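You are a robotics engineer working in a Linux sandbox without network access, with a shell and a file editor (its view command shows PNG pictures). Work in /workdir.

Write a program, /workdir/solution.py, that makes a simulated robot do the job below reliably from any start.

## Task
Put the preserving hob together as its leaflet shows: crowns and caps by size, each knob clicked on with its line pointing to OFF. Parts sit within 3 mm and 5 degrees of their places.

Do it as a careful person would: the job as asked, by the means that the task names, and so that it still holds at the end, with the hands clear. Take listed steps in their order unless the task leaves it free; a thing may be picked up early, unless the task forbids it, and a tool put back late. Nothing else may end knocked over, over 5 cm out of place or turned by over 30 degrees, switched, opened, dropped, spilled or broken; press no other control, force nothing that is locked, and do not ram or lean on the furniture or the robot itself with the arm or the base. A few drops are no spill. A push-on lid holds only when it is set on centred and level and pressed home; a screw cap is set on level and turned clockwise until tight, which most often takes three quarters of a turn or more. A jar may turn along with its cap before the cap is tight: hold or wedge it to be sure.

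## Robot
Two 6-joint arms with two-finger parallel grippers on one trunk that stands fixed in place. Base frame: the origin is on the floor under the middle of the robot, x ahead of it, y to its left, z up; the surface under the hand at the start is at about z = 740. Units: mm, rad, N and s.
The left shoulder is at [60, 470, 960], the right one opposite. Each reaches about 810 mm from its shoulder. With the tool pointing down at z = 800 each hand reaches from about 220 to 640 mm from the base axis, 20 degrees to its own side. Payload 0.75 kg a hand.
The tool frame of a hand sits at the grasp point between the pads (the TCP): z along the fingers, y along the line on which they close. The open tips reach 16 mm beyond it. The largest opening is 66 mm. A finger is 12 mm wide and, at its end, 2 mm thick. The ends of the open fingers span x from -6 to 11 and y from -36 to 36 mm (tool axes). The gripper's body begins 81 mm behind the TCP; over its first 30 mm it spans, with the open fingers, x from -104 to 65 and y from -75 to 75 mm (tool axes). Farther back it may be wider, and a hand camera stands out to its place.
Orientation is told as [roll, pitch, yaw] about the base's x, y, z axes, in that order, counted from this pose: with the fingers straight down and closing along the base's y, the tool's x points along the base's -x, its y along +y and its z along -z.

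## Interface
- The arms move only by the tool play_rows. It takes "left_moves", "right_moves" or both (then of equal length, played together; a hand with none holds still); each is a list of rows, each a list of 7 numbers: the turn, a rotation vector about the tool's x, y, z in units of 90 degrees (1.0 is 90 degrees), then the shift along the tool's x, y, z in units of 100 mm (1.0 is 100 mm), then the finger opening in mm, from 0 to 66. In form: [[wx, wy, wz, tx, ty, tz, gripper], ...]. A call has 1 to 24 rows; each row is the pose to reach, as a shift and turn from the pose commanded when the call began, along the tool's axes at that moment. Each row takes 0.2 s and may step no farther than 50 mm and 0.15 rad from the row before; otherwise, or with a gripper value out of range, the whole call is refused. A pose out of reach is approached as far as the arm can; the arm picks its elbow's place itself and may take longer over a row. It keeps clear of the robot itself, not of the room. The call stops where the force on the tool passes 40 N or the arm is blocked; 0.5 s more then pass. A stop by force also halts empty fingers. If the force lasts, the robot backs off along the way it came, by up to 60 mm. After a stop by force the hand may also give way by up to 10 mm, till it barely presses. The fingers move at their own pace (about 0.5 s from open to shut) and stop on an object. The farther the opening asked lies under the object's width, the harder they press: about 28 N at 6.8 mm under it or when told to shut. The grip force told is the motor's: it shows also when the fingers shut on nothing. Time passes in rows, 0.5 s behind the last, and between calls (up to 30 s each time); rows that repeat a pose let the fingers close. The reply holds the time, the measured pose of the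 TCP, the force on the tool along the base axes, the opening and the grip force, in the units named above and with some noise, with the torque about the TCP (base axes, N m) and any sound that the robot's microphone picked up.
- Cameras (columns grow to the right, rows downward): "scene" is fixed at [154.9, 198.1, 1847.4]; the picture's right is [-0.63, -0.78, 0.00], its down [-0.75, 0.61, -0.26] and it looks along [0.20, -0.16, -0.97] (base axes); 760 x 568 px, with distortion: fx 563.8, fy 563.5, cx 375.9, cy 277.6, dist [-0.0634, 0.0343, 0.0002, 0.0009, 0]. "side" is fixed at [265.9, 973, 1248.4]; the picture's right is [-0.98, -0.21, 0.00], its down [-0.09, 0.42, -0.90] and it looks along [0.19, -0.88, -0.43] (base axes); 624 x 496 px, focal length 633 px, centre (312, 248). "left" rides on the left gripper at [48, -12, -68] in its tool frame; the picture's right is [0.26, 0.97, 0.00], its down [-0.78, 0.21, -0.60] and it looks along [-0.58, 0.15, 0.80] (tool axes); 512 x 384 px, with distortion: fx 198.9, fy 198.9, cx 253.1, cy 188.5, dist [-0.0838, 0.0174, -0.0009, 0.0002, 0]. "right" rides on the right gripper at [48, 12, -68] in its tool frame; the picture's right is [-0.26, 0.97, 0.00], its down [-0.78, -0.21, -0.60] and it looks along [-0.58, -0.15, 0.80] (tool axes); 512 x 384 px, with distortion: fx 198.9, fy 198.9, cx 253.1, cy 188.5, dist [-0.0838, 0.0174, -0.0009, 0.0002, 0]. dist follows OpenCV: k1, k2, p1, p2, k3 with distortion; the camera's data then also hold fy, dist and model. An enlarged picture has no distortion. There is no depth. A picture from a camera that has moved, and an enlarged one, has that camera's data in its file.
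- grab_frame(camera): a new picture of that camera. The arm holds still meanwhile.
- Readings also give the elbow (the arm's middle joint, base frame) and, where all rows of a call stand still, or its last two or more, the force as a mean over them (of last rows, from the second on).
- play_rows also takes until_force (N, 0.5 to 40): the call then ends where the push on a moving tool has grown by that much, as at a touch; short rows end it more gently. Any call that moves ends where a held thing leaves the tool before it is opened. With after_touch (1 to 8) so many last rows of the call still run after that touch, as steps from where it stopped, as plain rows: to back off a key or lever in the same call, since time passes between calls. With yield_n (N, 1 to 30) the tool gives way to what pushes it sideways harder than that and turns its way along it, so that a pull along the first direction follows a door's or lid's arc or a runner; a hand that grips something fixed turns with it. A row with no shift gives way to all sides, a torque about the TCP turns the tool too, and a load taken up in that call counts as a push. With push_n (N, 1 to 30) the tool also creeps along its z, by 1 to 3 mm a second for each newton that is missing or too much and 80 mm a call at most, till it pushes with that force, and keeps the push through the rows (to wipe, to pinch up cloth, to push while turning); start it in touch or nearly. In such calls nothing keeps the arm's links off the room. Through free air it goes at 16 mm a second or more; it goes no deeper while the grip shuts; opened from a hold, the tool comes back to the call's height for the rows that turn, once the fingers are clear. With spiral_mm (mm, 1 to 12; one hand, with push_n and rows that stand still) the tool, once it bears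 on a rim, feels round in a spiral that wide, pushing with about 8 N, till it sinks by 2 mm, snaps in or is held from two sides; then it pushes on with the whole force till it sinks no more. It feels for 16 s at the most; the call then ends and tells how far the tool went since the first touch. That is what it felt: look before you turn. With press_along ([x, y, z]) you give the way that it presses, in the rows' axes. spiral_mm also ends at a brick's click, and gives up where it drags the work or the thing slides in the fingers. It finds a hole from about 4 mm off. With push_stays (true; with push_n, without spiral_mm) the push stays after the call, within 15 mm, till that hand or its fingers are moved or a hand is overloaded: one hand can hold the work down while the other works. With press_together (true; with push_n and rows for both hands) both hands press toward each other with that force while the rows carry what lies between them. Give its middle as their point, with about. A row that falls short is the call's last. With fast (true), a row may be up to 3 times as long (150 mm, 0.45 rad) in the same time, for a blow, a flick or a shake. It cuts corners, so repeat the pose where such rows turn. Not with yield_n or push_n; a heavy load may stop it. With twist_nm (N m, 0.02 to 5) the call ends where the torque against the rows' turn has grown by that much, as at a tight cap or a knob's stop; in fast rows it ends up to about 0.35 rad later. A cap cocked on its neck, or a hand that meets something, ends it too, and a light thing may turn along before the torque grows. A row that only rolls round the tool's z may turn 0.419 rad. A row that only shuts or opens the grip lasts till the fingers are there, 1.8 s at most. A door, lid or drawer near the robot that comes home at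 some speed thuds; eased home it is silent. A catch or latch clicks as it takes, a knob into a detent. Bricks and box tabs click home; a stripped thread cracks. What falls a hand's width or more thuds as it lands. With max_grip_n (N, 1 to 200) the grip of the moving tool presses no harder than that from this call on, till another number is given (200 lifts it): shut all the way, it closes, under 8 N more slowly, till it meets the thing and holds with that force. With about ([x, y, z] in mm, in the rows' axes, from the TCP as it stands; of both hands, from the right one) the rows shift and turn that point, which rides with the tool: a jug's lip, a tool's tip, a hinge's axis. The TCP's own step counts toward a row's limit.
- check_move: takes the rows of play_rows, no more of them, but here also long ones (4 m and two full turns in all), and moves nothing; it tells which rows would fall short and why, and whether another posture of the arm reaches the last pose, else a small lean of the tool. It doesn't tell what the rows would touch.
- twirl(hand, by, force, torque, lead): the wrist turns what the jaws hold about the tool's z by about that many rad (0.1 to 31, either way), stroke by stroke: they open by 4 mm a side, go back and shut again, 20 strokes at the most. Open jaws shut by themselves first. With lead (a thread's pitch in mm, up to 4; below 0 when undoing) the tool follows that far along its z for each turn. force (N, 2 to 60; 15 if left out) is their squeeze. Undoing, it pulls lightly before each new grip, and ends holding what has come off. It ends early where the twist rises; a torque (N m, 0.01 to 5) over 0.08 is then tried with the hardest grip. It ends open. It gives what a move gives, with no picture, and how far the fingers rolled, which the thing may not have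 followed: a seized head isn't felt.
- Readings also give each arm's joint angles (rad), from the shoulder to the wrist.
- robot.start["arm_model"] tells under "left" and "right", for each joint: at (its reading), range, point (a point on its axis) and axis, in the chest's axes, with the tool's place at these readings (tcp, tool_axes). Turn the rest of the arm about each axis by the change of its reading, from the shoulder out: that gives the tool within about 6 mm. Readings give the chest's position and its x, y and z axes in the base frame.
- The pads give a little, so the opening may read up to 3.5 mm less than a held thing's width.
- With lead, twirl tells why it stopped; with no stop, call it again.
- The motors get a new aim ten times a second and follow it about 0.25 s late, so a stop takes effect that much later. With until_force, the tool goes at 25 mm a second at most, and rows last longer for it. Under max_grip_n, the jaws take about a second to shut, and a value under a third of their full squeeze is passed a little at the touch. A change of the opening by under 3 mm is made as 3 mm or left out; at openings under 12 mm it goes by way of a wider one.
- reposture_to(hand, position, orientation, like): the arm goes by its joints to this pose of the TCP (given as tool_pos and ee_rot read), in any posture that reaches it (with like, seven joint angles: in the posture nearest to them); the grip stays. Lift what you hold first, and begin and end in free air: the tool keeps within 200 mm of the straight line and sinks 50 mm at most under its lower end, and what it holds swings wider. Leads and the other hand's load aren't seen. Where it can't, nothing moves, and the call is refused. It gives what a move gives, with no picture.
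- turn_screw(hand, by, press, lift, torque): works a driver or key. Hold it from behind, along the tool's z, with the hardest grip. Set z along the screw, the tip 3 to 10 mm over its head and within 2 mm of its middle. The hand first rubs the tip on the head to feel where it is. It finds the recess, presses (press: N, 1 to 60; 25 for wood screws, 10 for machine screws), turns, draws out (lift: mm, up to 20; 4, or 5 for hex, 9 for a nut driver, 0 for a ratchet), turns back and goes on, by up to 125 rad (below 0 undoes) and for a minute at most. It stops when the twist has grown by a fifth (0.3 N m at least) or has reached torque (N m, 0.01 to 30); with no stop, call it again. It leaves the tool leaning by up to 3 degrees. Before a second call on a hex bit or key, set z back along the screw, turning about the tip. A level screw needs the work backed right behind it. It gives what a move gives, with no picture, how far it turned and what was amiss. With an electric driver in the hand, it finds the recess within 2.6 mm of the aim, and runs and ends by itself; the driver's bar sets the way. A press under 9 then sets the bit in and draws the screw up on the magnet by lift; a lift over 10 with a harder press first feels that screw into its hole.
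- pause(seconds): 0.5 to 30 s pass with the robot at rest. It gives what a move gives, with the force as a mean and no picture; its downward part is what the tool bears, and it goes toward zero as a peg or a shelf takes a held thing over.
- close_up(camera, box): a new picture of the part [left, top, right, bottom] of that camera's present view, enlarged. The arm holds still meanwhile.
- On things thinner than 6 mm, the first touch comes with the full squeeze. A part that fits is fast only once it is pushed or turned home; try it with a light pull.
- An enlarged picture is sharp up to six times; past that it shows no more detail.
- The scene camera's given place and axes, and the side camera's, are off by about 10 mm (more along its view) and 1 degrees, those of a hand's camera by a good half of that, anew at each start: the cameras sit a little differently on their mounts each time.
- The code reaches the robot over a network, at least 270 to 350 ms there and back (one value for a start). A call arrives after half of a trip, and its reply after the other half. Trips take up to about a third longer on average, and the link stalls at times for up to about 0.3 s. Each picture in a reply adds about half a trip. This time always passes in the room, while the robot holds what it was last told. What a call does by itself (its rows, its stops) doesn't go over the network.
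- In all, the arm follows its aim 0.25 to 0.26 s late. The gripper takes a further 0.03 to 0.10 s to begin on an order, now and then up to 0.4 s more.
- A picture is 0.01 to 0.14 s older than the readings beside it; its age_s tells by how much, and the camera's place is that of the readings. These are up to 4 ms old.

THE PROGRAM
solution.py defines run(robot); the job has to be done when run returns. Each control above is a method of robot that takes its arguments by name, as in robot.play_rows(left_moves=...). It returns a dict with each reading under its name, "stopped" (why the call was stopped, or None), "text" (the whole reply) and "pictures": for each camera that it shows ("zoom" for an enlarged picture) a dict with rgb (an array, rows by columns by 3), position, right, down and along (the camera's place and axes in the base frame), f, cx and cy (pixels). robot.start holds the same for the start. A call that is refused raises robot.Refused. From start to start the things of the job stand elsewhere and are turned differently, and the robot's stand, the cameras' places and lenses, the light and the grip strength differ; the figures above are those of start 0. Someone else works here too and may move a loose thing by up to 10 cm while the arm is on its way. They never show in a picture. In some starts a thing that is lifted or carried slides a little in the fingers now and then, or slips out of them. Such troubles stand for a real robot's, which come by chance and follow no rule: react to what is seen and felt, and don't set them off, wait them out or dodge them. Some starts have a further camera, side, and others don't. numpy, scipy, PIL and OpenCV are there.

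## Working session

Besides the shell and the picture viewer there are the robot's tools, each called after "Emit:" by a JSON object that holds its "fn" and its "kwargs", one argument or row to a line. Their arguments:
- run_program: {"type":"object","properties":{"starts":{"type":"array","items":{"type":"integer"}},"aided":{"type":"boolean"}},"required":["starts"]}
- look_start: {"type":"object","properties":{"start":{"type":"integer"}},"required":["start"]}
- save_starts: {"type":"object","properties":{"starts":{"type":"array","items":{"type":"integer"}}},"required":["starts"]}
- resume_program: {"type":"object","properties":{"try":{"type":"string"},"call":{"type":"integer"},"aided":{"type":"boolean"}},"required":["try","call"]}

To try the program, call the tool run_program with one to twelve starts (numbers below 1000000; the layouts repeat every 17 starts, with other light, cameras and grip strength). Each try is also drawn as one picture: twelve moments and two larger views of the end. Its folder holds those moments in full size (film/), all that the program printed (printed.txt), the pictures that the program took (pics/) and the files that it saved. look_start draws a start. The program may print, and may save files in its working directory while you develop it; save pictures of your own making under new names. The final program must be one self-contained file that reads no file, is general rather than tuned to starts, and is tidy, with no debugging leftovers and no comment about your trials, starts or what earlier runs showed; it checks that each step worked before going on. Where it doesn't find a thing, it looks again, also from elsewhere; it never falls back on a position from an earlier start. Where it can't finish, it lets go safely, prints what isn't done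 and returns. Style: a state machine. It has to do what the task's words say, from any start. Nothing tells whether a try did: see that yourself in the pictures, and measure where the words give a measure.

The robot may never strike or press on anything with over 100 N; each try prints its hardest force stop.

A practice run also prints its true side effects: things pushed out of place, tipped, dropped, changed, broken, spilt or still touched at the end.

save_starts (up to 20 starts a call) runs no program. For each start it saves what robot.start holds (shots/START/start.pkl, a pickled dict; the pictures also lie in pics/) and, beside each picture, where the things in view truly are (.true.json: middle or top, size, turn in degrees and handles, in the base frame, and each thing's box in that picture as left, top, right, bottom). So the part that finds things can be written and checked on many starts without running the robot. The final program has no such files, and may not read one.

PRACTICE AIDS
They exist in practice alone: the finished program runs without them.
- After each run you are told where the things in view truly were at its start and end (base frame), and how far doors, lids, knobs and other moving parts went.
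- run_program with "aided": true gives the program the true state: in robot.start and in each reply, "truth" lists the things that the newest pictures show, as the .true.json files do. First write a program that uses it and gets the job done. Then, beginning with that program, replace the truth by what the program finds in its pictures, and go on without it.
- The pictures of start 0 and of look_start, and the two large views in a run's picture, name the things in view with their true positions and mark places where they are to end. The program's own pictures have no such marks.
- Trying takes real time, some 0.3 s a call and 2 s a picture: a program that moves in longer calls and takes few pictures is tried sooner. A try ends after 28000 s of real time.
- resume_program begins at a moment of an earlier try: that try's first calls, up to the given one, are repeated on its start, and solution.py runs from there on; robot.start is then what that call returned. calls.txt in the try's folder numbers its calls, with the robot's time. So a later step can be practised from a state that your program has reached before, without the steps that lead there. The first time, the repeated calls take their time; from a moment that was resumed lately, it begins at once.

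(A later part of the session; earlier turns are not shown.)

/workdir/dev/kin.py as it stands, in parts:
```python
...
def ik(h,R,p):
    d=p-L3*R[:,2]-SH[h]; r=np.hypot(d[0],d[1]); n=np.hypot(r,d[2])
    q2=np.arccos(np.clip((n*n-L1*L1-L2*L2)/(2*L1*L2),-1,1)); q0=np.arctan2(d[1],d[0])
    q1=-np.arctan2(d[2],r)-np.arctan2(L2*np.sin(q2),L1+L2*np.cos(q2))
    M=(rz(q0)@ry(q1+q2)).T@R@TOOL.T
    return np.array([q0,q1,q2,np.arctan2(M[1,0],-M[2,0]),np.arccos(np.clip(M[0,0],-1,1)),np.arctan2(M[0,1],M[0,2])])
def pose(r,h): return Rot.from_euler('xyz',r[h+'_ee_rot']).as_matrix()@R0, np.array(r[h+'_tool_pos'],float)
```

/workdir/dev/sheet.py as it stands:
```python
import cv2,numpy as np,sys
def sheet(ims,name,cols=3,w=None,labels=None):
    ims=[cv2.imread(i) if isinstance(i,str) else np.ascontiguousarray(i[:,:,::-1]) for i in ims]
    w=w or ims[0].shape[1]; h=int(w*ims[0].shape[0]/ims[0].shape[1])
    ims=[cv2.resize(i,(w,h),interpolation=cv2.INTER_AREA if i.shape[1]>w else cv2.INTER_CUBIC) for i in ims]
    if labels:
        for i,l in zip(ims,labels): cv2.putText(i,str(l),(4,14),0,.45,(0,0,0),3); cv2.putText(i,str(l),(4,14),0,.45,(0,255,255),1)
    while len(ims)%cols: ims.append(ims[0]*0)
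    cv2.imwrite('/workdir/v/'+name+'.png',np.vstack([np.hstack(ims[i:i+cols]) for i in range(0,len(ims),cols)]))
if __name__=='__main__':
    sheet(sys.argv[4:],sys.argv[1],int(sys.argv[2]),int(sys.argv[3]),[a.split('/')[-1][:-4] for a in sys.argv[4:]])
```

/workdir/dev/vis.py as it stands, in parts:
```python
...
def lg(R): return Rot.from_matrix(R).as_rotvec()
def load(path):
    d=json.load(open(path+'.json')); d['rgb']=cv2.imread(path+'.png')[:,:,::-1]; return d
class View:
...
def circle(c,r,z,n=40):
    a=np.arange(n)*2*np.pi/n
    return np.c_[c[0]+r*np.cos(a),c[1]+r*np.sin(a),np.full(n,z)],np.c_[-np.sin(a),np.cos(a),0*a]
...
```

```bash
cd /workdir/dev; cat > fing2.py <<'E'
from vis import *
from kin import pose
import pickle
np.set_printoptions(suppress=True,linewidth=200,precision=4)
for run in ['004_start13','005_start4','005_start12','005_start6','005_start9']:
    st,log=pickle.load(open(f'../runs/{run}/log.pkl','rb'))
    for h in ('left','right'):
        M=[]
        for n,k,r,c in log:
            if n=='play_rows': last=r
            if n=='grab_frame' and k['camera']==h:
                R,p=pose(last,h); v=View(r['pictures'][h]); M.append((R.T@v.R,R.T@(v.p-p)))
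        print(run,h,Rot.from_matrix([m[0] for m in M]).mean().as_rotvec(),np.mean([m[1] for m in M],0),np.std([m[1] for m in M],0),v.f,v.c,v.dist)
print(Rot.from_matrix([m[0] for m in M]).mean().as_matrix())
st,log=pickle.load(open('../runs/006_start6/log.pkl','rb'))
P=[list(r['pictures'].values())[0] for n,k,r,c in log if n=='close_up' and k['camera']=='left']
print(P[0]['right'],P[0]['position'])
im=[np.clip(255*(P[i]['rgb']/255.)**.55,0,255).astype(np.uint8) for i in (0,2,4)]
from sheet import sheet
sheet([im[0][100:260,20:180],im[0][160:320,290:450],im[1][120:280,60:220],im[1][150:310,240:400]],'a',2,640)
E
python3 fing2.py
```

```text
004_start13 left [-0.5436 -0.4185  1.2644] [ 47.4593 -12.5363 -67.6823] [0.2371 0.2951 0.1676] [198.9 198.9] [252.6 188. ] [-0.0838  0.0174 -0.0009  0.0002  0.    ]
004_start13 right [-0.4469 -0.5826  1.759 ] [ 47.2129  13.3455 -67.7092] [0.5115 0.4297 0.2174] [198.9 198.9] [252.6 188. ] [-0.0838  0.0174 -0.0009  0.0002  0.    ]
005_start4 left [-0.5435 -0.418   1.2642] [ 47.8618 -12.7902 -67.7616] [0.1739 0.2634 0.2068] [198.9 198.9] [252.6 188. ] [-0.0838  0.0174 -0.0009  0.0002  0.    ]
005_start4 right [-0.449  -0.5815  1.7595] [ 48.5375  12.2083 -68.0065] [0.3928 0.4909 0.2212] [198.9 198.9] [252.6 188. ] [-0.0838  0.0174 -0.0009  0.0002  0.    ]
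005_start12 left [-0.5438 -0.4181  1.2634] [ 47.5788 -12.9894 -67.7226] [0.2774 0.186  0.1582] [198.9 198.9] [252.6 188. ] [-0.0838  0.0174 -0.0009  0.0002  0.    ]
005_start12 right [-0.4484 -0.5817  1.7585] [ 47.8211  11.441  -67.7961] [0.5396 0.3073 0.2553] [198.9 198.9] [252.6 188. ] [-0.0838  0.0174 -0.0009  0.0002  0.    ]
005_start6 left [-0.5426 -0.4199  1.2633] [ 47.5814 -12.9295 -67.7509] [0.1923 0.1963 0.1682] [198.9 198.9] [252.6 188. ] [-0.0838  0.0174 -0.0009  0.0002  0.    ]
005_start6 right [-0.4466 -0.5812  1.76  ] [ 47.6851  11.7664 -67.7335] [0.5747 0.2669 0.3436] [198.9 198.9] [252.6 188. ] [-0.0838  0.0174 -0.0009  0.0002  0.    ]
005_start9 left [-0.5449 -0.4183  1.2647] [ 47.774  -12.8274 -67.7741] [0.2554 0.2688 0.1738] [198.9 198.9] [252.6 188. ] [-0.0838  0.0174 -0.0009  0.0002  0.    ]
005_start9 right [-0.4483 -0.5837  1.7591] [ 48.4241  12.0958 -68.0677] [0.4029 0.4615 0.2722] [198.9 198.9] [252.6 188. ] [-0.0838  0.0174 -0.0009  0.0002  0.    ]
[[-0.2563 -0.7752 -0.5774]
 [ 0.9666 -0.2052 -0.1536]
 [ 0.0006 -0.5975  0.8019]]
[0.9697 0.2444 0.0022] [387.9 297.6 970.1]
```

View /workdir/v/a.png

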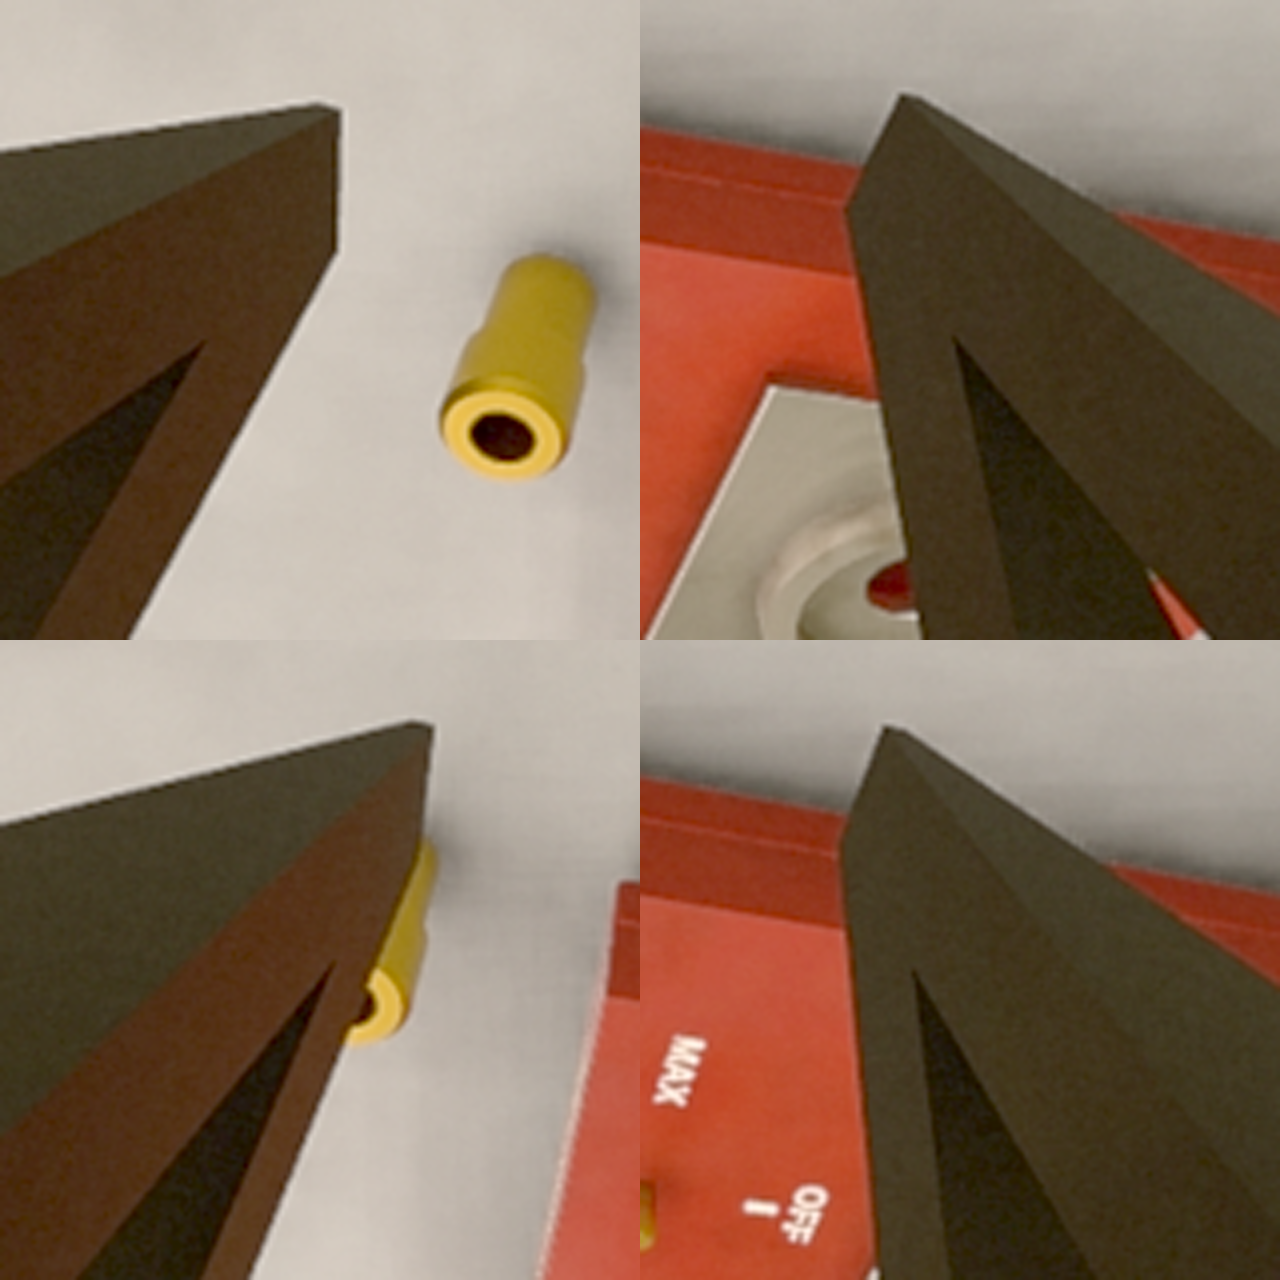

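```bash
cd /workdir/dev; cat > fing3.py <<'E'
from vis import *
from kin import pose,ik,fk
import pickle
np.set_printoptions(suppress=True,linewidth=200,precision=2)
st,log=pickle.load(open('../runs/006_start6/log.pkl','rb'))
for n,k,r,c in log:
    if n=='play_rows': last=r
    if n in('grab_frame','close_up') and k['camera'] in('left','right'):
        h=k['camera'];R,p=pose(last,h); v=View(list(r['pictures'].values())[0]); print(h,n,p,v.p,R.T@(v.p-p),lg(R.T@v.R)*1000)
for run in ['005_start12','004_start13']:
  st,log=pickle.load(open(f'../runs/{run}/log.pkl','rb'))
  for n,k,r,c in log:
    if n=='play_rows': last=r
    if n in('grab_frame',) and k['camera'] in('right',):
        h=k['camera'];R,p=pose(last,h); v=View(list(r['pictures'].values())[0]); q=ik(h,R,p);print(h,q,R.T@(v.p-p),(v.p-p-R@[47.7,12.8,-67.8]),lg(R.T@v.R)*1000,(np.array(last[h+'_joint angles'])[[0,1,3,4,5,6]]))
E
python3 fing3.py | cut -c1-200 | awk 'NR<=20 || NR%2==0'
```

```text
left close_up [401.  248.9 903. ] [387.9 297.6 970.1] [ 47.59 -13.08 -67.89] [-542.57 -421.28 1263.08]
left grab_frame [401.  248.9 903. ] [387.9 297.6 970. ] [ 47.59 -13.08 -67.79] [-542.42 -421.31 1263.04]
left close_up [400.8 249.1 902.5] [387.7 297.5 969.7] [ 47.35 -13.02 -67.96] [-542.87 -420.68 1264.51]
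left close_up [400.4 249.3 902.3] [387.4 297.5 969.3] [ 47.3  -13.01 -67.64] [-543.87 -420.62 1262.57]
left close_up [400.2 249.3 902.1] [387.2 297.6 969.2] [ 47.4  -13.08 -67.73] [-542.69 -420.25 1262.59]
left grab_frame [400.2 249.3 902.1] [387.2 297.6 969.2] [ 47.4  -13.08 -67.73] [-542.61 -420.25 1262.56]
left close_up [399.8 249.5 901.9] [387.3 297.8 969.3] [ 47.46 -12.71 -67.95] [-542.52 -420.14 1262.34]
left close_up [400.5 249.4 901.7] [387.5 297.8 968.9] [ 47.63 -13.01 -67.75] [-543.62 -421.11 1263.12]
left close_up [400.  249.7 901.6] [387.2 297.9 968.9] [ 47.5  -12.94 -67.77] [-543.08 -421.36 1263.39]
left grab_frame [400.  249.7 901.6] [387.2 297.9 968.9] [ 47.5  -12.94 -67.77] [-542.91 -421.33 1263.42]
right close_up [ 400.8 -248.4  902.2] [ 388.3 -297.2  969.8] [ 48.62  12.05 -67.81] [-448.14 -579.44 1760.75]
right grab_frame [ 400.8 -248.4  902.2] [ 388.3 -297.2  969.8] [ 48.62  12.05 -67.81] [-448.12 -579.35 1760.75]
right close_up [ 400.5 -248.8  901.8] [ 388.3 -297.4  969.6] [ 48.56  11.88 -67.88] [-449.2  -579.46 1759.6 ]
right close_up [ 400.7 -248.9  901.6] [ 388.4 -297.4  969.5] [ 48.46  11.98 -67.99] [-448.83 -580.41 1759.26]
right close_up [ 401.  -249.   901.7] [ 388.5 -297.4  969.1] [ 48.22  12.05 -67.61] [-448.   -579.71 1759.39]
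right grab_frame [ 401.  -249.   901.7] [ 388.4 -297.4  969. ] [ 48.22  12.15 -67.51] [-448.   -579.53 1759.46]
right close_up [ 399.4 -249.7  901.6] [ 387.9 -298.2  969.3] [ 48.57  11.62 -67.63] [-448.7  -579.74 1760.69]
right close_up [ 399.6 -249.8  901.6] [ 388.  -298.3  969.4] [ 48.57  11.72 -67.73] [-448.44 -579.63 1760.73]
right close_up [ 399.7 -249.9  901.6] [ 388.1 -298.4  969.3] [ 48.71  11.72 -67.53] [-449.84 -580.98 1760.37]
right grab_frame [ 399.7 -249.9  901.6] [ 388.2 -298.4  969.3] [ 48.71  11.62 -67.53] [-449.84 -580.98 1760.37]
right [ 0.45 -0.9   1.28  0.3   0.78 -0.61] [ 48.02  11.35 -67.67] [ 0.99 -1.08 -0.28] [-449.58 -582.4  1758.67] [ 0.45  0.47  1.48  0.29  0.78 -0.61]
right [ 1.04 -0.81  1.08 -0.45  1.1   1.21] [ 46.69  11.71 -67.43] [ 1.07 -1.09  0.13] [-448.35 -580.53 1758.89] [ 1.04  0.57  1.28 -0.45  1.09  1.21]
right [ 0.22 -1.25  1.97  0.72  0.61 -1.37] [ 47.93  11.5  -67.42] [ 1.11 -0.66 -0.46] [-448.07 -581.57 1758.91] [ 0.22  0.12  2.17  0.71  0.61 -1.36]
right [ 0.8  -0.75  0.96 -0.01  1.35  0.49] [ 46.77  11.46 -67.8 ] [ 1.3  -0.99  0.02] [-449.15 -581.47 1758.59] [ 0.8   0.62  1.16 -0.01  1.35  0.49]
right [ 0.27 -1.15  1.61  0.34  0.81 -0.8 ] [ 47.79  11.64 -67.68] [ 0.87 -0.77 -0.17] [-449.47 -582.66 1758.8 ] [ 0.27  0.22  1.8   0.34  0.81 -0.8 ]
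right [ 0.59 -1.11  1.71  0.27  0.57 -0.54] [ 48.1   11.53 -67.63] [ 0.84 -0.99 -0.33] [-447.76 -582.31 1759.14] [ 0.59  0.27  1.91  0.27  0.57 -0.54]
right [ 0.72 -0.62  0.74  0.    1.08 -0.01] [ 47.46  11.39 -68.09] [ 1.03 -0.97  0.36] [-447.62 -582.05 1758.1 ] [ 0.72  0.75  0.94  0.    1.08 -0.01]
right [ 0.61 -0.95  1.41  0.09  0.86 -0.29] [ 47.87  11.51 -67.98] [ 0.83 -1.01  0.12] [-447.19 -581.38 1759.55] [ 0.61  0.42  1.61  0.09  0.86 -0.29]
right [ 0.32 -0.98  1.46  0.47  0.89 -1.22] [ 48.2   10.73 -68.37] [ 1.79 -1.26  0.28] [-446.71 -579.96 1756.7 ] [ 0.33  0.4   1.66  0.47  0.89 -1.22]
right [ 0.43 -0.84  1.12  0.2   1.14 -0.92] [ 47.61  11.11 -68.03] [ 1.63 -0.45  0.23] [-448.44 -581.9  1758.21] [ 0.43  0.53  1.32  0.2   1.15 -0.92]
right [ 0.26 -0.59  0.58  0.06  1.59 -1.6 ] [ 48.8   12.15 -67.87] [ 0.94 -0.88 -0.  ] [-449.04 -582.34 1758.33] [ 0.26  0.78  0.79  0.06  1.58 -1.6 ]
right [ 0.6  -0.9   1.25  0.01  1.24 -0.  ] [ 47.26  13.27 -67.57] [ 0.1   0.63 -0.23] [-446.96 -583.31 1758.88] [ 0.6   0.47  1.44  0.01  1.24 -0.  ]
right [ 0.55 -1.03  1.47  0.18  0.91 -0.67] [ 46.68  13.36 -67.36] [-0.04  1.24 -0.16] [-446.6  -580.9  1758.14] [ 0.55  0.35  1.67  0.18  0.92 -0.67]
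right [ 0.6  -0.78  1.14  0.    1.03  0.01] [ 47.25  13.51 -67.69] [-0.02  0.85 -0.03] [-447.42 -581.43 1758.87] [0.6  0.59 1.34 0.   1.03 0.  ]
right [ 0.75 -0.74  1.15  0.    0.64  0.  ] [ 46.7   13.42 -67.45] [0.34 1.17 0.19] [-448.26 -584.79 1757.89] [0.75 0.64 1.35 0.   0.64 0.  ]
right [ 0.91 -0.74  0.96 -0.    1.35  0.  ] [ 47.2   13.55 -68.42] [-0.29  0.85  0.62] [-442.14 -579.14 1759.58] [ 0.91  0.63  1.16 -0.    1.35  0.  ]
right [ 0.91 -0.73  0.95  0.    1.36  0.78] [ 47.97  13.7  -67.58] [-0.39  0.86 -0.22] [-447.49 -584.64 1758.79] [0.91 0.64 1.14 0.   1.36 0.78]
right [ 0.91 -0.73  0.94  0.    1.36  1.56] [ 48.35  12.81 -67.58] [-0.51  0.41 -0.22] [-445.43 -588.08 1759.4 ] [0.91 0.64 1.14 0.   1.36 1.56]
right [ 0.33 -0.7   0.9   0.01  1.38 -0.72] [ 46.95  13.07 -67.64] [ 0.14  0.79 -0.15] [-447.41 -583.11 1759.99] [ 0.33  0.67  1.1   0.01  1.38 -0.72]
right [ 0.52 -1.3   1.85  0.01  1.02 -0.02] [ 47.47  13.45 -67.84] [-0.14  0.68  0.04] [-446.27 -582.88 1760.05] [ 0.52  0.07  2.05  0.01  1.02 -0.02]
right [ 0.57 -1.18  1.49  0.01  1.26 -0.  ] [ 47.4   13.69 -67.87] [-0.23  0.91  0.08] [-447.28 -582.7  1759.97] [ 0.57  0.19  1.69  0.01  1.26 -0.  ]
```

```bash
mkdir -p /workdir/src; cd /workdir/src; cat > a_geom.py <<'E'
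import cv2
import numpy as np
from scipy.spatial import ConvexHull
from scipy.spatial.transform import Rotation


# ---------------------------------------------------------------- poses (4 x 4, mm and rad)

def pose(shift=(0, 0, 0), turn=(0, 0, 0)):
    """Pose from a shift and a rotation vector; both may be stacks."""
    shift, turn = np.broadcast_arrays(np.asarray(shift, float), np.asarray(turn, float))
    out = np.tile(np.eye(4), shift.shape[:-1] + (1, 1))
    out[..., :3, :3] = Rotation.from_rotvec(turn.reshape(-1, 3).copy()).as_matrix().reshape(shift.shape + (3,))
    out[..., :3, 3] = shift
    return out


def spin(axis, angle):
    """Turn about x, y or z (axis 0, 1, 2); the angle may be a stack."""
    angle = np.asarray(angle, float)
    out = np.tile(np.eye(4), angle.shape + (1, 1))
    i, j = (axis + 1) % 3, (axis + 2) % 3
    out[..., i, i] = out[..., j, j] = np.cos(angle)
    out[..., j, i] = np.sin(angle)
    out[..., i, j] = -np.sin(angle)
    return out


def inv(T):
    return np.linalg.inv(T)


def carry(T, points):
    """Points of a frame, told in the frame's parent."""
    return np.asarray(points, float) @ np.swapaxes(T[..., :3, :3], -1, -2) + T[..., None, :3, 3]


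def twist(T):
    """Shift and rotation vector of a pose, as six numbers."""
    turn = Rotation.from_matrix(T[..., :3, :3].reshape(-1, 3, 3)).as_rotvec()
    return np.concatenate([T[..., :3, 3], turn.reshape(T.shape[:-2] + (3,))], -1)


def wrap(angle, period=2 * np.pi):
    return (angle + period / 2) % period - period / 2


def heading(T):
    return np.arctan2(T[..., 1, 0], T[..., 0, 0])


def lean(T):
    return np.arccos(np.clip(T[..., 2, 2], -1, 1))


def unit(v):
    return v / (np.linalg.norm(v, axis=-1, keepdims=True) + 1e-12)


UP = np.array([0., 0., 1.])


# ---------------------------------------------------------------- shapes made of convex pieces

class Piece:
    """A convex solid of one colour, with points spread along its edges."""

    def __init__(self, corners, colour, spacing=2., decal=False, creases=False):
        self.corners = np.asarray(corners, float)
        self.colour, self.decal, self.creases = colour, decal, creases
        hull = ConvexHull(self.corners)
        faces = hull.equations
        self.planes = np.unique(faces.round(5), axis=0)
        self.middle = self.corners.mean(0)
        self.radius = np.linalg.norm(self.corners - self.middle, axis=1).max()
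        rows = []
        for i, k in np.ndindex(hull.neighbors.shape):
            j = hull.neighbors[i, k]
            if j > i and faces[i, :3] @ faces[j, :3] < .9999:
                a, b = self.corners[np.delete(hull.simplices[i], k)]
                length = np.linalg.norm(b - a)
                count = max(1, round(length / spacing)) if length > .3 else 0
                rows += [[a + (b - a) * (n + .5) / count, (b - a) / length, faces[i, :3], faces[j, :3]]
                         for n in range(count)]
        self.edges = np.array(rows)

    def meets(self, eye, points, margin=0., reach=np.inf):
        """Which rays from the eye through the points enter the piece within reach times their length."""
        rays = points - eye
        hit = np.linalg.norm(np.cross(unit(rays), self.middle - eye), axis=1) < self.radius + 2 * max(margin, 0)
        if hit.any():
            rate = rays[hit] @ self.planes[:, :3].T
            at = (margin - self.planes @ np.append(eye, 1)) / np.where(abs(rate) < 1e-9, 1e-9, rate)
            enter, leave = np.where(rate < 0, at, 0).max(1), np.where(rate >= 0, at, np.inf).min(1)
            hit[hit] = (enter < leave) & (enter < reach)
        return hit


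def lathe(profile, x=0., y=0., sides=48):
    """Corners of a turned body from its (radius, height) profile."""
    a = np.arange(sides) * 2 * np.pi / sides
    return np.vstack([np.c_[x + r * np.cos(a), y + r * np.sin(a), np.full(sides, z)] for r, z in profile])


def block(xs, ys, zs):
    return np.array([(x, y, z) for x in xs for y in ys for z in zs], float)


def hides(eye, points, things, margin):
    """Which of the points have one of the (shape, pose) things in their line of sight."""
    hidden = np.zeros(len(points), bool)
    for shape, T in things:
        back = inv(T)
        own_eye, own_points = carry(back, [eye])[0], carry(back, points)
        for piece in shape:
            if not piece.decal:
                hidden |= piece.meets(own_eye, own_points, margin)
    return hidden
E
cat > b_view.py <<'E'


# ---------------------------------------------------------------- pictures and edge fitting

def camera_pose(picture):
    u, _, v = np.linalg.svd(np.array([picture['right'], picture['down'], picture['along']], float).T)
    T = pose(picture['position'])
    T[:3, :3] = u @ v
    return T


def likeness(rgb, colour):
    """A value that rises by about 1 from the usual background to the named colour."""
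    r, g, b = rgb[..., 0], rgb[..., 1], rgb[..., 2]
    if colour == 'black':
        return -.7 * np.log(rgb.max(-1) + 25)
    if colour == 'white':
        return .7 * np.log(rgb.min(-1) + 40)
    if colour == 'brass':
        return 3 * (g - b) / (r + g + b + 30)
    if colour == 'grey':
        return 2 * np.log(g + 25)
    redness = 2 * (r - g) / (r + g + 30)
    return redness if colour == 'red' else -redness


class View:
    """A picture with the pose that its camera is believed to have."""

    def __init__(self, picture, T, blockers=()):
        self.rgb = np.asarray(picture['rgb'], np.float32)
        self.size = np.array(self.rgb.shape[1::-1])
        self.focal = np.array([picture['f'], picture.get('fy', picture['f'])])
        self.centre = np.array([picture['cx'], picture['cy']]) - .5
        self.dist = np.array(picture.get('dist', np.zeros(5)), float)
        self.T, self.blockers = T, list(blockers)

    def local(self, points):
        return (points - self.T[:3, 3]) @ self.T[:3, :3]

    def project(self, points):
        q = self.local(points)
        depth = np.maximum(q[..., 2], 1e-3)
        x, y = q[..., 0] / depth, q[..., 1] / depth
        if self.dist.any():
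            k1, k2, p1, p2, k3 = self.dist
            r = np.minimum(x * x + y * y, 6)
            gain = 1 + r * (k1 + r * (k2 + r * k3))
            x, y = (x * gain + 2 * p1 * x * y + p2 * (r + 2 * x * x),
                    y * gain + 2 * p2 * x * y + p1 * (r + 2 * y * y))
        return np.stack([x, y], -1) * self.focal + self.centre

    def shows(self, points, border=5):
        px = self.project(points)
        return ((px > border) & (px < self.size - 1 - border)).all(-1) & (self.local(points)[..., 2] > 15)

    def on_plane(self, px, z):
        """Where the rays through these pixels meet the level plane at height z."""
        matrix = np.array([[self.focal[0], 0, self.centre[0]], [0, self.focal[1], self.centre[1]], [0, 0, 1]])
        flat = cv2.undistortPoints(np.array(px, float).reshape(-1, 1, 2), matrix, self.dist).reshape(-1, 2)
        rays = np.c_[flat, np.ones(len(flat))] @ self.T[:3, :3].T
        return self.T[:3, 3] + rays * ((z - self.T[2, 3]) / rays[:, 2:])

    def sample(self, px):
        px = np.asarray(px, np.float32)
        return cv2.remap(self.rgb, px[..., 0], px[..., 1], cv2.INTER_LINEAR, borderMode=cv2.BORDER_REPLICATE)

    def scale(self, points):
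        """Pixels per millimetre at the points."""
        return self.focal[0] / np.maximum(self.local(points)[..., 2], 15)


def outline(view, shape, T, blockers=()):
    """Visible edge points of a shape: places in its frame, outward normals in the picture, colours."""
    eye = carry(inv(T), [view.T[:3, 3]])[0]
    found, colours = [], []
    for piece in shape:
        point, _, n1, n2 = piece.edges.transpose(1, 0, 2)
        front1, front2 = ((eye - point) * n1).sum(1) > 0, ((eye - point) * n2).sum(1) > 0
        edges = piece.edges[(front1 != front2) | (piece.creases & front1 & front2 & ((n1 * n2).sum(1) < .3))]
        edges = edges[view.shows(carry(T, edges[:, 0]))] if piece.colour else edges[:0]
        for other in shape:
            if other is not piece and not other.decal and len(edges):
                reach = np.inf if other.colour == piece.colour else .999
                edges = edges[~other.meets(eye, edges[:, 0], -.02, reach)]
        found.append(edges)
        colours += [piece.colour] * len(edges)
    edges, colours = np.vstack(found), np.array(colours, str)
    clear = ~hides(view.T[:3, 3], carry(T, edges[:, 0]), view.blockers + list(blockers), 1.)
    point, along, n1, n2 = edges[clear].transpose(1, 0, 2)
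    px = view.project(carry(T, point))
    tangent = unit(view.project(carry(T, point + .1 * along)) - px)
    normal = np.c_[-tangent[:, 1], tangent[:, 0]]
    outward = view.project(carry(T, point + .1 * unit(n1 + n2))) - px
    return point, normal * np.where((normal * outward).sum(1) < 0, -1, 1)[:, None], colours[clear]


def edge_strength(view, px, normal, colours, reach):
    """How much of an edge of each point's colour lies at the offsets -reach .. reach px along its normal."""
    steps = np.arange(-reach - 2, reach + 3.)
    side = np.c_[-normal[:, 1], normal[:, 0]]
    rgb = sum(view.sample((px + k * side)[:, None] + steps[:, None] * normal[:, None]) for k in (-1.5, 0, 1.5)) / 3
    strength = np.zeros((len(px), 2 * reach + 1))
    for colour in np.unique(colours):
        f = likeness(rgb[colours == colour], colour)
        drop = (f[:, :-4] + f[:, 1:-3] - f[:, 3:-1] - f[:, 4:]) / 2
        strength[colours == colour] = abs(drop) if colour == 'grey' else drop
    return strength, rgb[:, 2:-2]


def match_edges(view, shape, T, span, blockers=()):
    """For each visible edge point the best edge in the picture within span mm, and whether there is one."""
    point, normal, colours = outline(view, shape, T, blockers)
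    if not len(point):
        return point, normal, np.zeros((0, 2)), np.zeros(0, bool)
    px = view.project(carry(T, point))
    limit = np.clip(span * view.scale(carry(T, point)), 2.5, 80)
    reach = int(limit.max()) + 4
    strength, rgb = edge_strength(view, px, normal, colours, reach)
    offsets = np.arange(-reach, reach + 1)
    peak = (strength >= np.roll(strength, 1, 1)) & (strength >= np.roll(strength, -1, 1))
    near = offsets / limit[:, None]
    merit = np.where(peak & (abs(near) <= 1), np.tanh(2 * strength) * np.exp(-.7 * near ** 2), -1)
    best = np.clip(merit.argmax(1), 3, 2 * reach - 3)
    rows = np.arange(len(best))
    found = (merit[rows, best] > 0) & (strength[rows, best] > .12)
    window = rgb[rows[:, None], best[:, None] + np.arange(-3, 4)]
    change = window[:, -1] - window[:, 0]
    part = ((window - window[:, :1]) * change[:, None]).sum(2) / ((change ** 2).sum(1, keepdims=True) + 1e-6)
    shift = offsets[best] + np.clip(3.5 - part.clip(0, 1).sum(1), -1.5, 1.5)
    return point, normal, px + normal * shift[:, None], found


class Fit:
    """The pose of a shape that best explains the edges in some views.

    The spread gives the standard deviation of the first guess along and about the axes of the
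    pivot frame. `info` is the information of the pictures alone in that frame, and `share` the
    part of the expected edge points that were found in their place."""

    def __init__(self, views, shape, guess, spread, spans, pivot=None, blockers=(), begin=None):
        pivot = guess if pivot is None else pivot
        place = lambda x: pivot @ pose(x[..., :3], x[..., 3:]) @ inv(pivot) @ guess
        prior = np.diag(1 / np.maximum(spread, 1e-6) ** 2)
        x = np.zeros(6) if begin is None else twist(inv(pivot) @ begin @ inv(guess) @ pivot)
        nudge = np.vstack([np.zeros(6), np.eye(6) * 1e-5])
        for span in spans:
            matches = [(view, *match_edges(view, shape, place(x), span, blockers)) for view in views]
            soft = np.concatenate([np.maximum(span / 4 * view.scale(carry(place(x), point)), .6)
                                   for view, point, *_ in matches])
            found = np.concatenate([m[4] for m in matches])
            for _ in range(4):
                poses = place(x + nudge)
                miss = np.hstack([((view.project(carry(poses, point)) - px) * normal).sum(-1)
                                  for view, point, normal, px, _ in matches])
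                slope = (miss[1:] - miss[0]) / 1e-5
                weight = found / (1 + (miss[0] / soft) ** 2) ** 2 / (2 * soft) ** 2
                self.info = slope * weight @ slope.T
                x = x - np.linalg.solve(self.info + prior, slope * weight @ miss[0] + prior @ x)
        self.T, self.x, self.matches = place(x), x, matches
        self.good = found & (abs(miss[0]) < 2 * soft)
        self.count = int(self.good.sum())
        self.share = self.count / max(len(found), 20)
        self.doubt = np.sqrt(np.diag(np.linalg.inv(self.info + prior)))
E
cd ../dev; cat > lib.py <<'E'
import glob,pickle,sys,json,time
for f in sorted(glob.glob('/workdir/src/[a-y]_*.py')): exec(compile(open(f).read(),f,'exec'),globals())
from sheet import sheet
np.set_printoptions(suppress=True,linewidth=200,precision=2)
def reading(r,h):
    T=pose(r[h+'_tool_pos']); T[:3,:3]=Rotation.from_euler('xyz',r[h+'_ee_rot']).as_matrix()@np.diag([-1.,1,-1]); return T
def show(view,shape=None,T=None,fit=None,k=1,gamma=.7,blockers=(),im=None):
    if im is None: im=cv2.resize((255*(view.rgb/255)**gamma).astype(np.uint8),None,fx=k,fy=k,interpolation=cv2.INTER_CUBIC)
    def dots(px,col):
        for u in px:
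            if abs(u).max()<3000: cv2.circle(im,tuple(int(x) for x in ((u+.5)*k-.5)*16),12,col,-1,cv2.LINE_AA,4)
    if fit is not None:
        i=0
        for v,p,n,q,f in fit.matches:
            g=fit.good[i:i+len(p)]; i+=len(p)
            if v is view: px=v.project(carry(fit.T,p)); dots(px[g],(0,255,0)); dots(px[~g],(255,0,255))
    if shape is not None: dots(view.project(carry(T,outline(view,shape,T,blockers)[0])),(0,255,255))
    return im
def loadpic(path):
    d=json.load(open(path+'.json')); d['rgb']=cv2.imread(path+'.png')[:,:,::-1]; return d
def loadrun(run): return pickle.load(open(f'/workdir/runs/{run}/log.pkl','rb'))
E
cat > fing4.py <<'E'
from lib import *
from scipy.optimize import least_squares
MOUNT={'left':pose((47.7,-12.8,-67.8),(-.5435,-.419,1.2638)),'right':pose((47.7,12.8,-67.8),(-.448,-.582,1.7592))}
def fingers(g,w):
    xn,xf,th,xb,yo,xfb,yi=g
    c=np.array([(xn,0,16),(xn,th,16),(xf,0,16),(xf,th,16),(xb,yi,-14),(xb,yo,-14),(xfb,yi,-14),(xfb,yo,-14)])
    S=[Piece((c+[0,w/2,0])*[1,s,1],'black',1.) for s in (1,-1)]
    for p in S: p.edges=p.edges[p.edges[:,0,2]>-13.5]
    return S
g=np.array([4.8,-4.8,1.5,10.5,15,-15,2.7])
G=[]
st,log=loadrun('006_start6')
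for h in MOUNT:
    V=[]
    for n,k,r,c in log:
        if n=='play_rows': last=r
        if n=='close_up' and k['camera']==h and last[h+'_grip_width']>15: V.append((View(r['pictures']['zoom'],MOUNT[h]),last[h+'_grip_width']))
    G.append([h,V[:4],np.eye(4)])
for run in ['005_start4','005_start12','005_start9','004_start13']:
    st,log=loadrun(run)
    for h in MOUNT:
        V=[]
        for n,k,r,c in log:
            if n=='play_rows': last=r
            if n in('close_up','grab_frame') and k['camera']==h: V.append((View(list(r['pictures'].values())[0],MOUNT[h]),last[h+'_grip_width']))
        G.append([h,V[:4],np.eye(4)])
sp=np.array([8,8,8,.012,.012,.012])
ims=[]
for gr in G:
    h,V,_=gr; f=Fit([V[0][0]],fingers(g,V[0][1]),np.eye(4),sp,(14,10,6,3,1.5,.8),pivot=MOUNT[h]); gr[2]=f.T; print(h,f.x[:3],np.degrees(f.x[3:]),f.share); ims.append(show(V[0][0],fit=f))
sheet(ims[:9],'a',3,512)
pickle.dump(G,open('/tmp/G.pkl','wb')) if 0 else None
def pts(g,w,P):
    xn,xf,th,xb,yo,xfb,yi=g; s,a,b,t=P.T
    f=lambda u,v:u+(v-u)*t
    return np.c_[f(xf,xfb)+(f(xn,xb)-f(xf,xfb))*a, s*(w/2+f(0,yi)+(f(th,yo)-f(0,yi))*b),16-30*t]
def par(g,w,P):
    xn,xf,th,xb,yo,xfb,yi=g; t=(16-P[:,2])/30; f=lambda u,v:u+(v-u)*t
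    return np.c_[np.sign(P[:,1]),(P[:,0]-f(xf,xfb))/(f(xn,xb)-f(xf,xfb)),(abs(P[:,1])-w/2-f(0,yi))/(f(th,yo)-f(0,yi)),t]
X=np.array([twist(inv(MOUNT[h])@T@MOUNT[h]) for h,V,T in G])
for span in (2,1,.6,.6):
    M=[]
    for i,(h,V,T) in enumerate(G):
        T=MOUNT[h]@pose(X[i,:3],X[i,3:])@inv(MOUNT[h])
        for v,w in V:
            p,n,q,f=match_edges(v,fingers(g,w),T,span); M.append((i,h,v,w,par(g,w,p[f]),n[f],q[f]))
    def res(y):
        gg=y[:7]; X=y[7:].reshape(-1,6)
        Ts=[MOUNT[h]@pose(x[:3],x[3:])@inv(MOUNT[h]) for x,(h,_,_) in zip(X,G)]
        r=np.concatenate([((v.project(carry(Ts[i],pts(gg,w,P)))-q)*n).sum(1) for i,h,v,w,P,n,q in M])
        return np.r_[r/np.sqrt(np.sqrt(1+(r/.4)**2))/.5,(X/sp).ravel(),(gg[0]+gg[1])/.01]
    s=least_squares(res,np.r_[g,X.ravel()],x_scale='jac',max_nfev=15); g=s.x[:7]; X=s.x[7:].reshape(-1,6); print(g,np.percentile(s.fun[:-61]*.5,[5,25,75,95]))
for x,(h,_,_) in zip(X,G):
    T=inv(MOUNT[h]@pose(x[:3],x[3:])@inv(MOUNT[h]))@MOUNT[h]; print(h,T[:3,3]-MOUNT[h][:3,3],np.degrees(twist(T@inv(MOUNT[h]))[3:]))
sheet([show(v,fingers(g,w),MOUNT[h]@pose(X[i,:3],X[i,3:])@inv(MOUNT[h]),k=2) for i,(h,V,_) in enumerate(G[:2]) for v,w in V[::3]],'b',2,900)
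E
python3 fing4.py
```

```text
left [-4.54 -2.36  4.14] [-0.31 -0.08 -0.82] 1.0
right [-4.55 -5.48 -5.89] [ 0.15  0.06 -0.35] 0.8633093525179856
left [5.02 2.22 1.7 ] [ 0.07 -0.02  0.02] 0.28
right [-3.18  6.06  6.09] [-0.43 -0.05  0.01] 0.9933333333333333
left [ 4.32 -4.49 -5.52] [-0.36 -0.1   0.47] 0.9933333333333333
right [  3.43   1.26 -13.4 ] [ 0.5  -0.04 -0.04] 0.9066666666666666
left [  0.56  -5.29 -14.04] [-0.35 -0.15 -0.29] 0.9933333333333333
right [-6.61  3.14 -2.66] [-0.11 -0.17  0.14] 0.9933333333333333
left [-0.79  0.75 -8.55] [-0.65 -0.35 -0.11] 0.96
right [-3.88 -2.95  5.92] [-0.11  0.04 -0.35] 0.9933333333333333
[  4.94  -4.94   1.82  10.77  15.19 -15.94   3.03] [-0.45 -0.08  0.11  0.35]
[  4.95  -4.95   1.8   10.72  15.16 -16.04   3.06] [-0.41 -0.08  0.11  0.32]
[  4.95  -4.95   1.8   10.75  15.15 -16.     3.05] [-0.39 -0.08  0.11  0.32]
[  4.95  -4.95   1.8   10.75  15.17 -15.99   3.05] [-0.39 -0.08  0.11  0.32]
left [ 1.47  4.06 -4.02] [-0.54  0.55  0.56]
right [-9.01  2.86  2.62] [ 0.14 -0.16  0.48]
left [  3.07 -10.02  -0.01] [-0.69 -2.75 -2.92]
right [ 6.93  6.21 -0.87] [0.39 0.7  0.18]
left [-7.83 -2.72  2.71] [ 0.16  0.25 -0.56]
right [-5.62 -4.59 12.13] [ 0.39 -0.8   0.13]
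left [-12.44   2.09   9.13] [-0.57  0.48 -0.02]
right [-0.74  7.11  4.66] [ 0.18  0.04 -0.12]
left [-4.52  0.92  8.31] [-0.72  0.98 -0.43]
right [ 0.    5.21 -5.6 ] [0.33 0.03 0.64]
```

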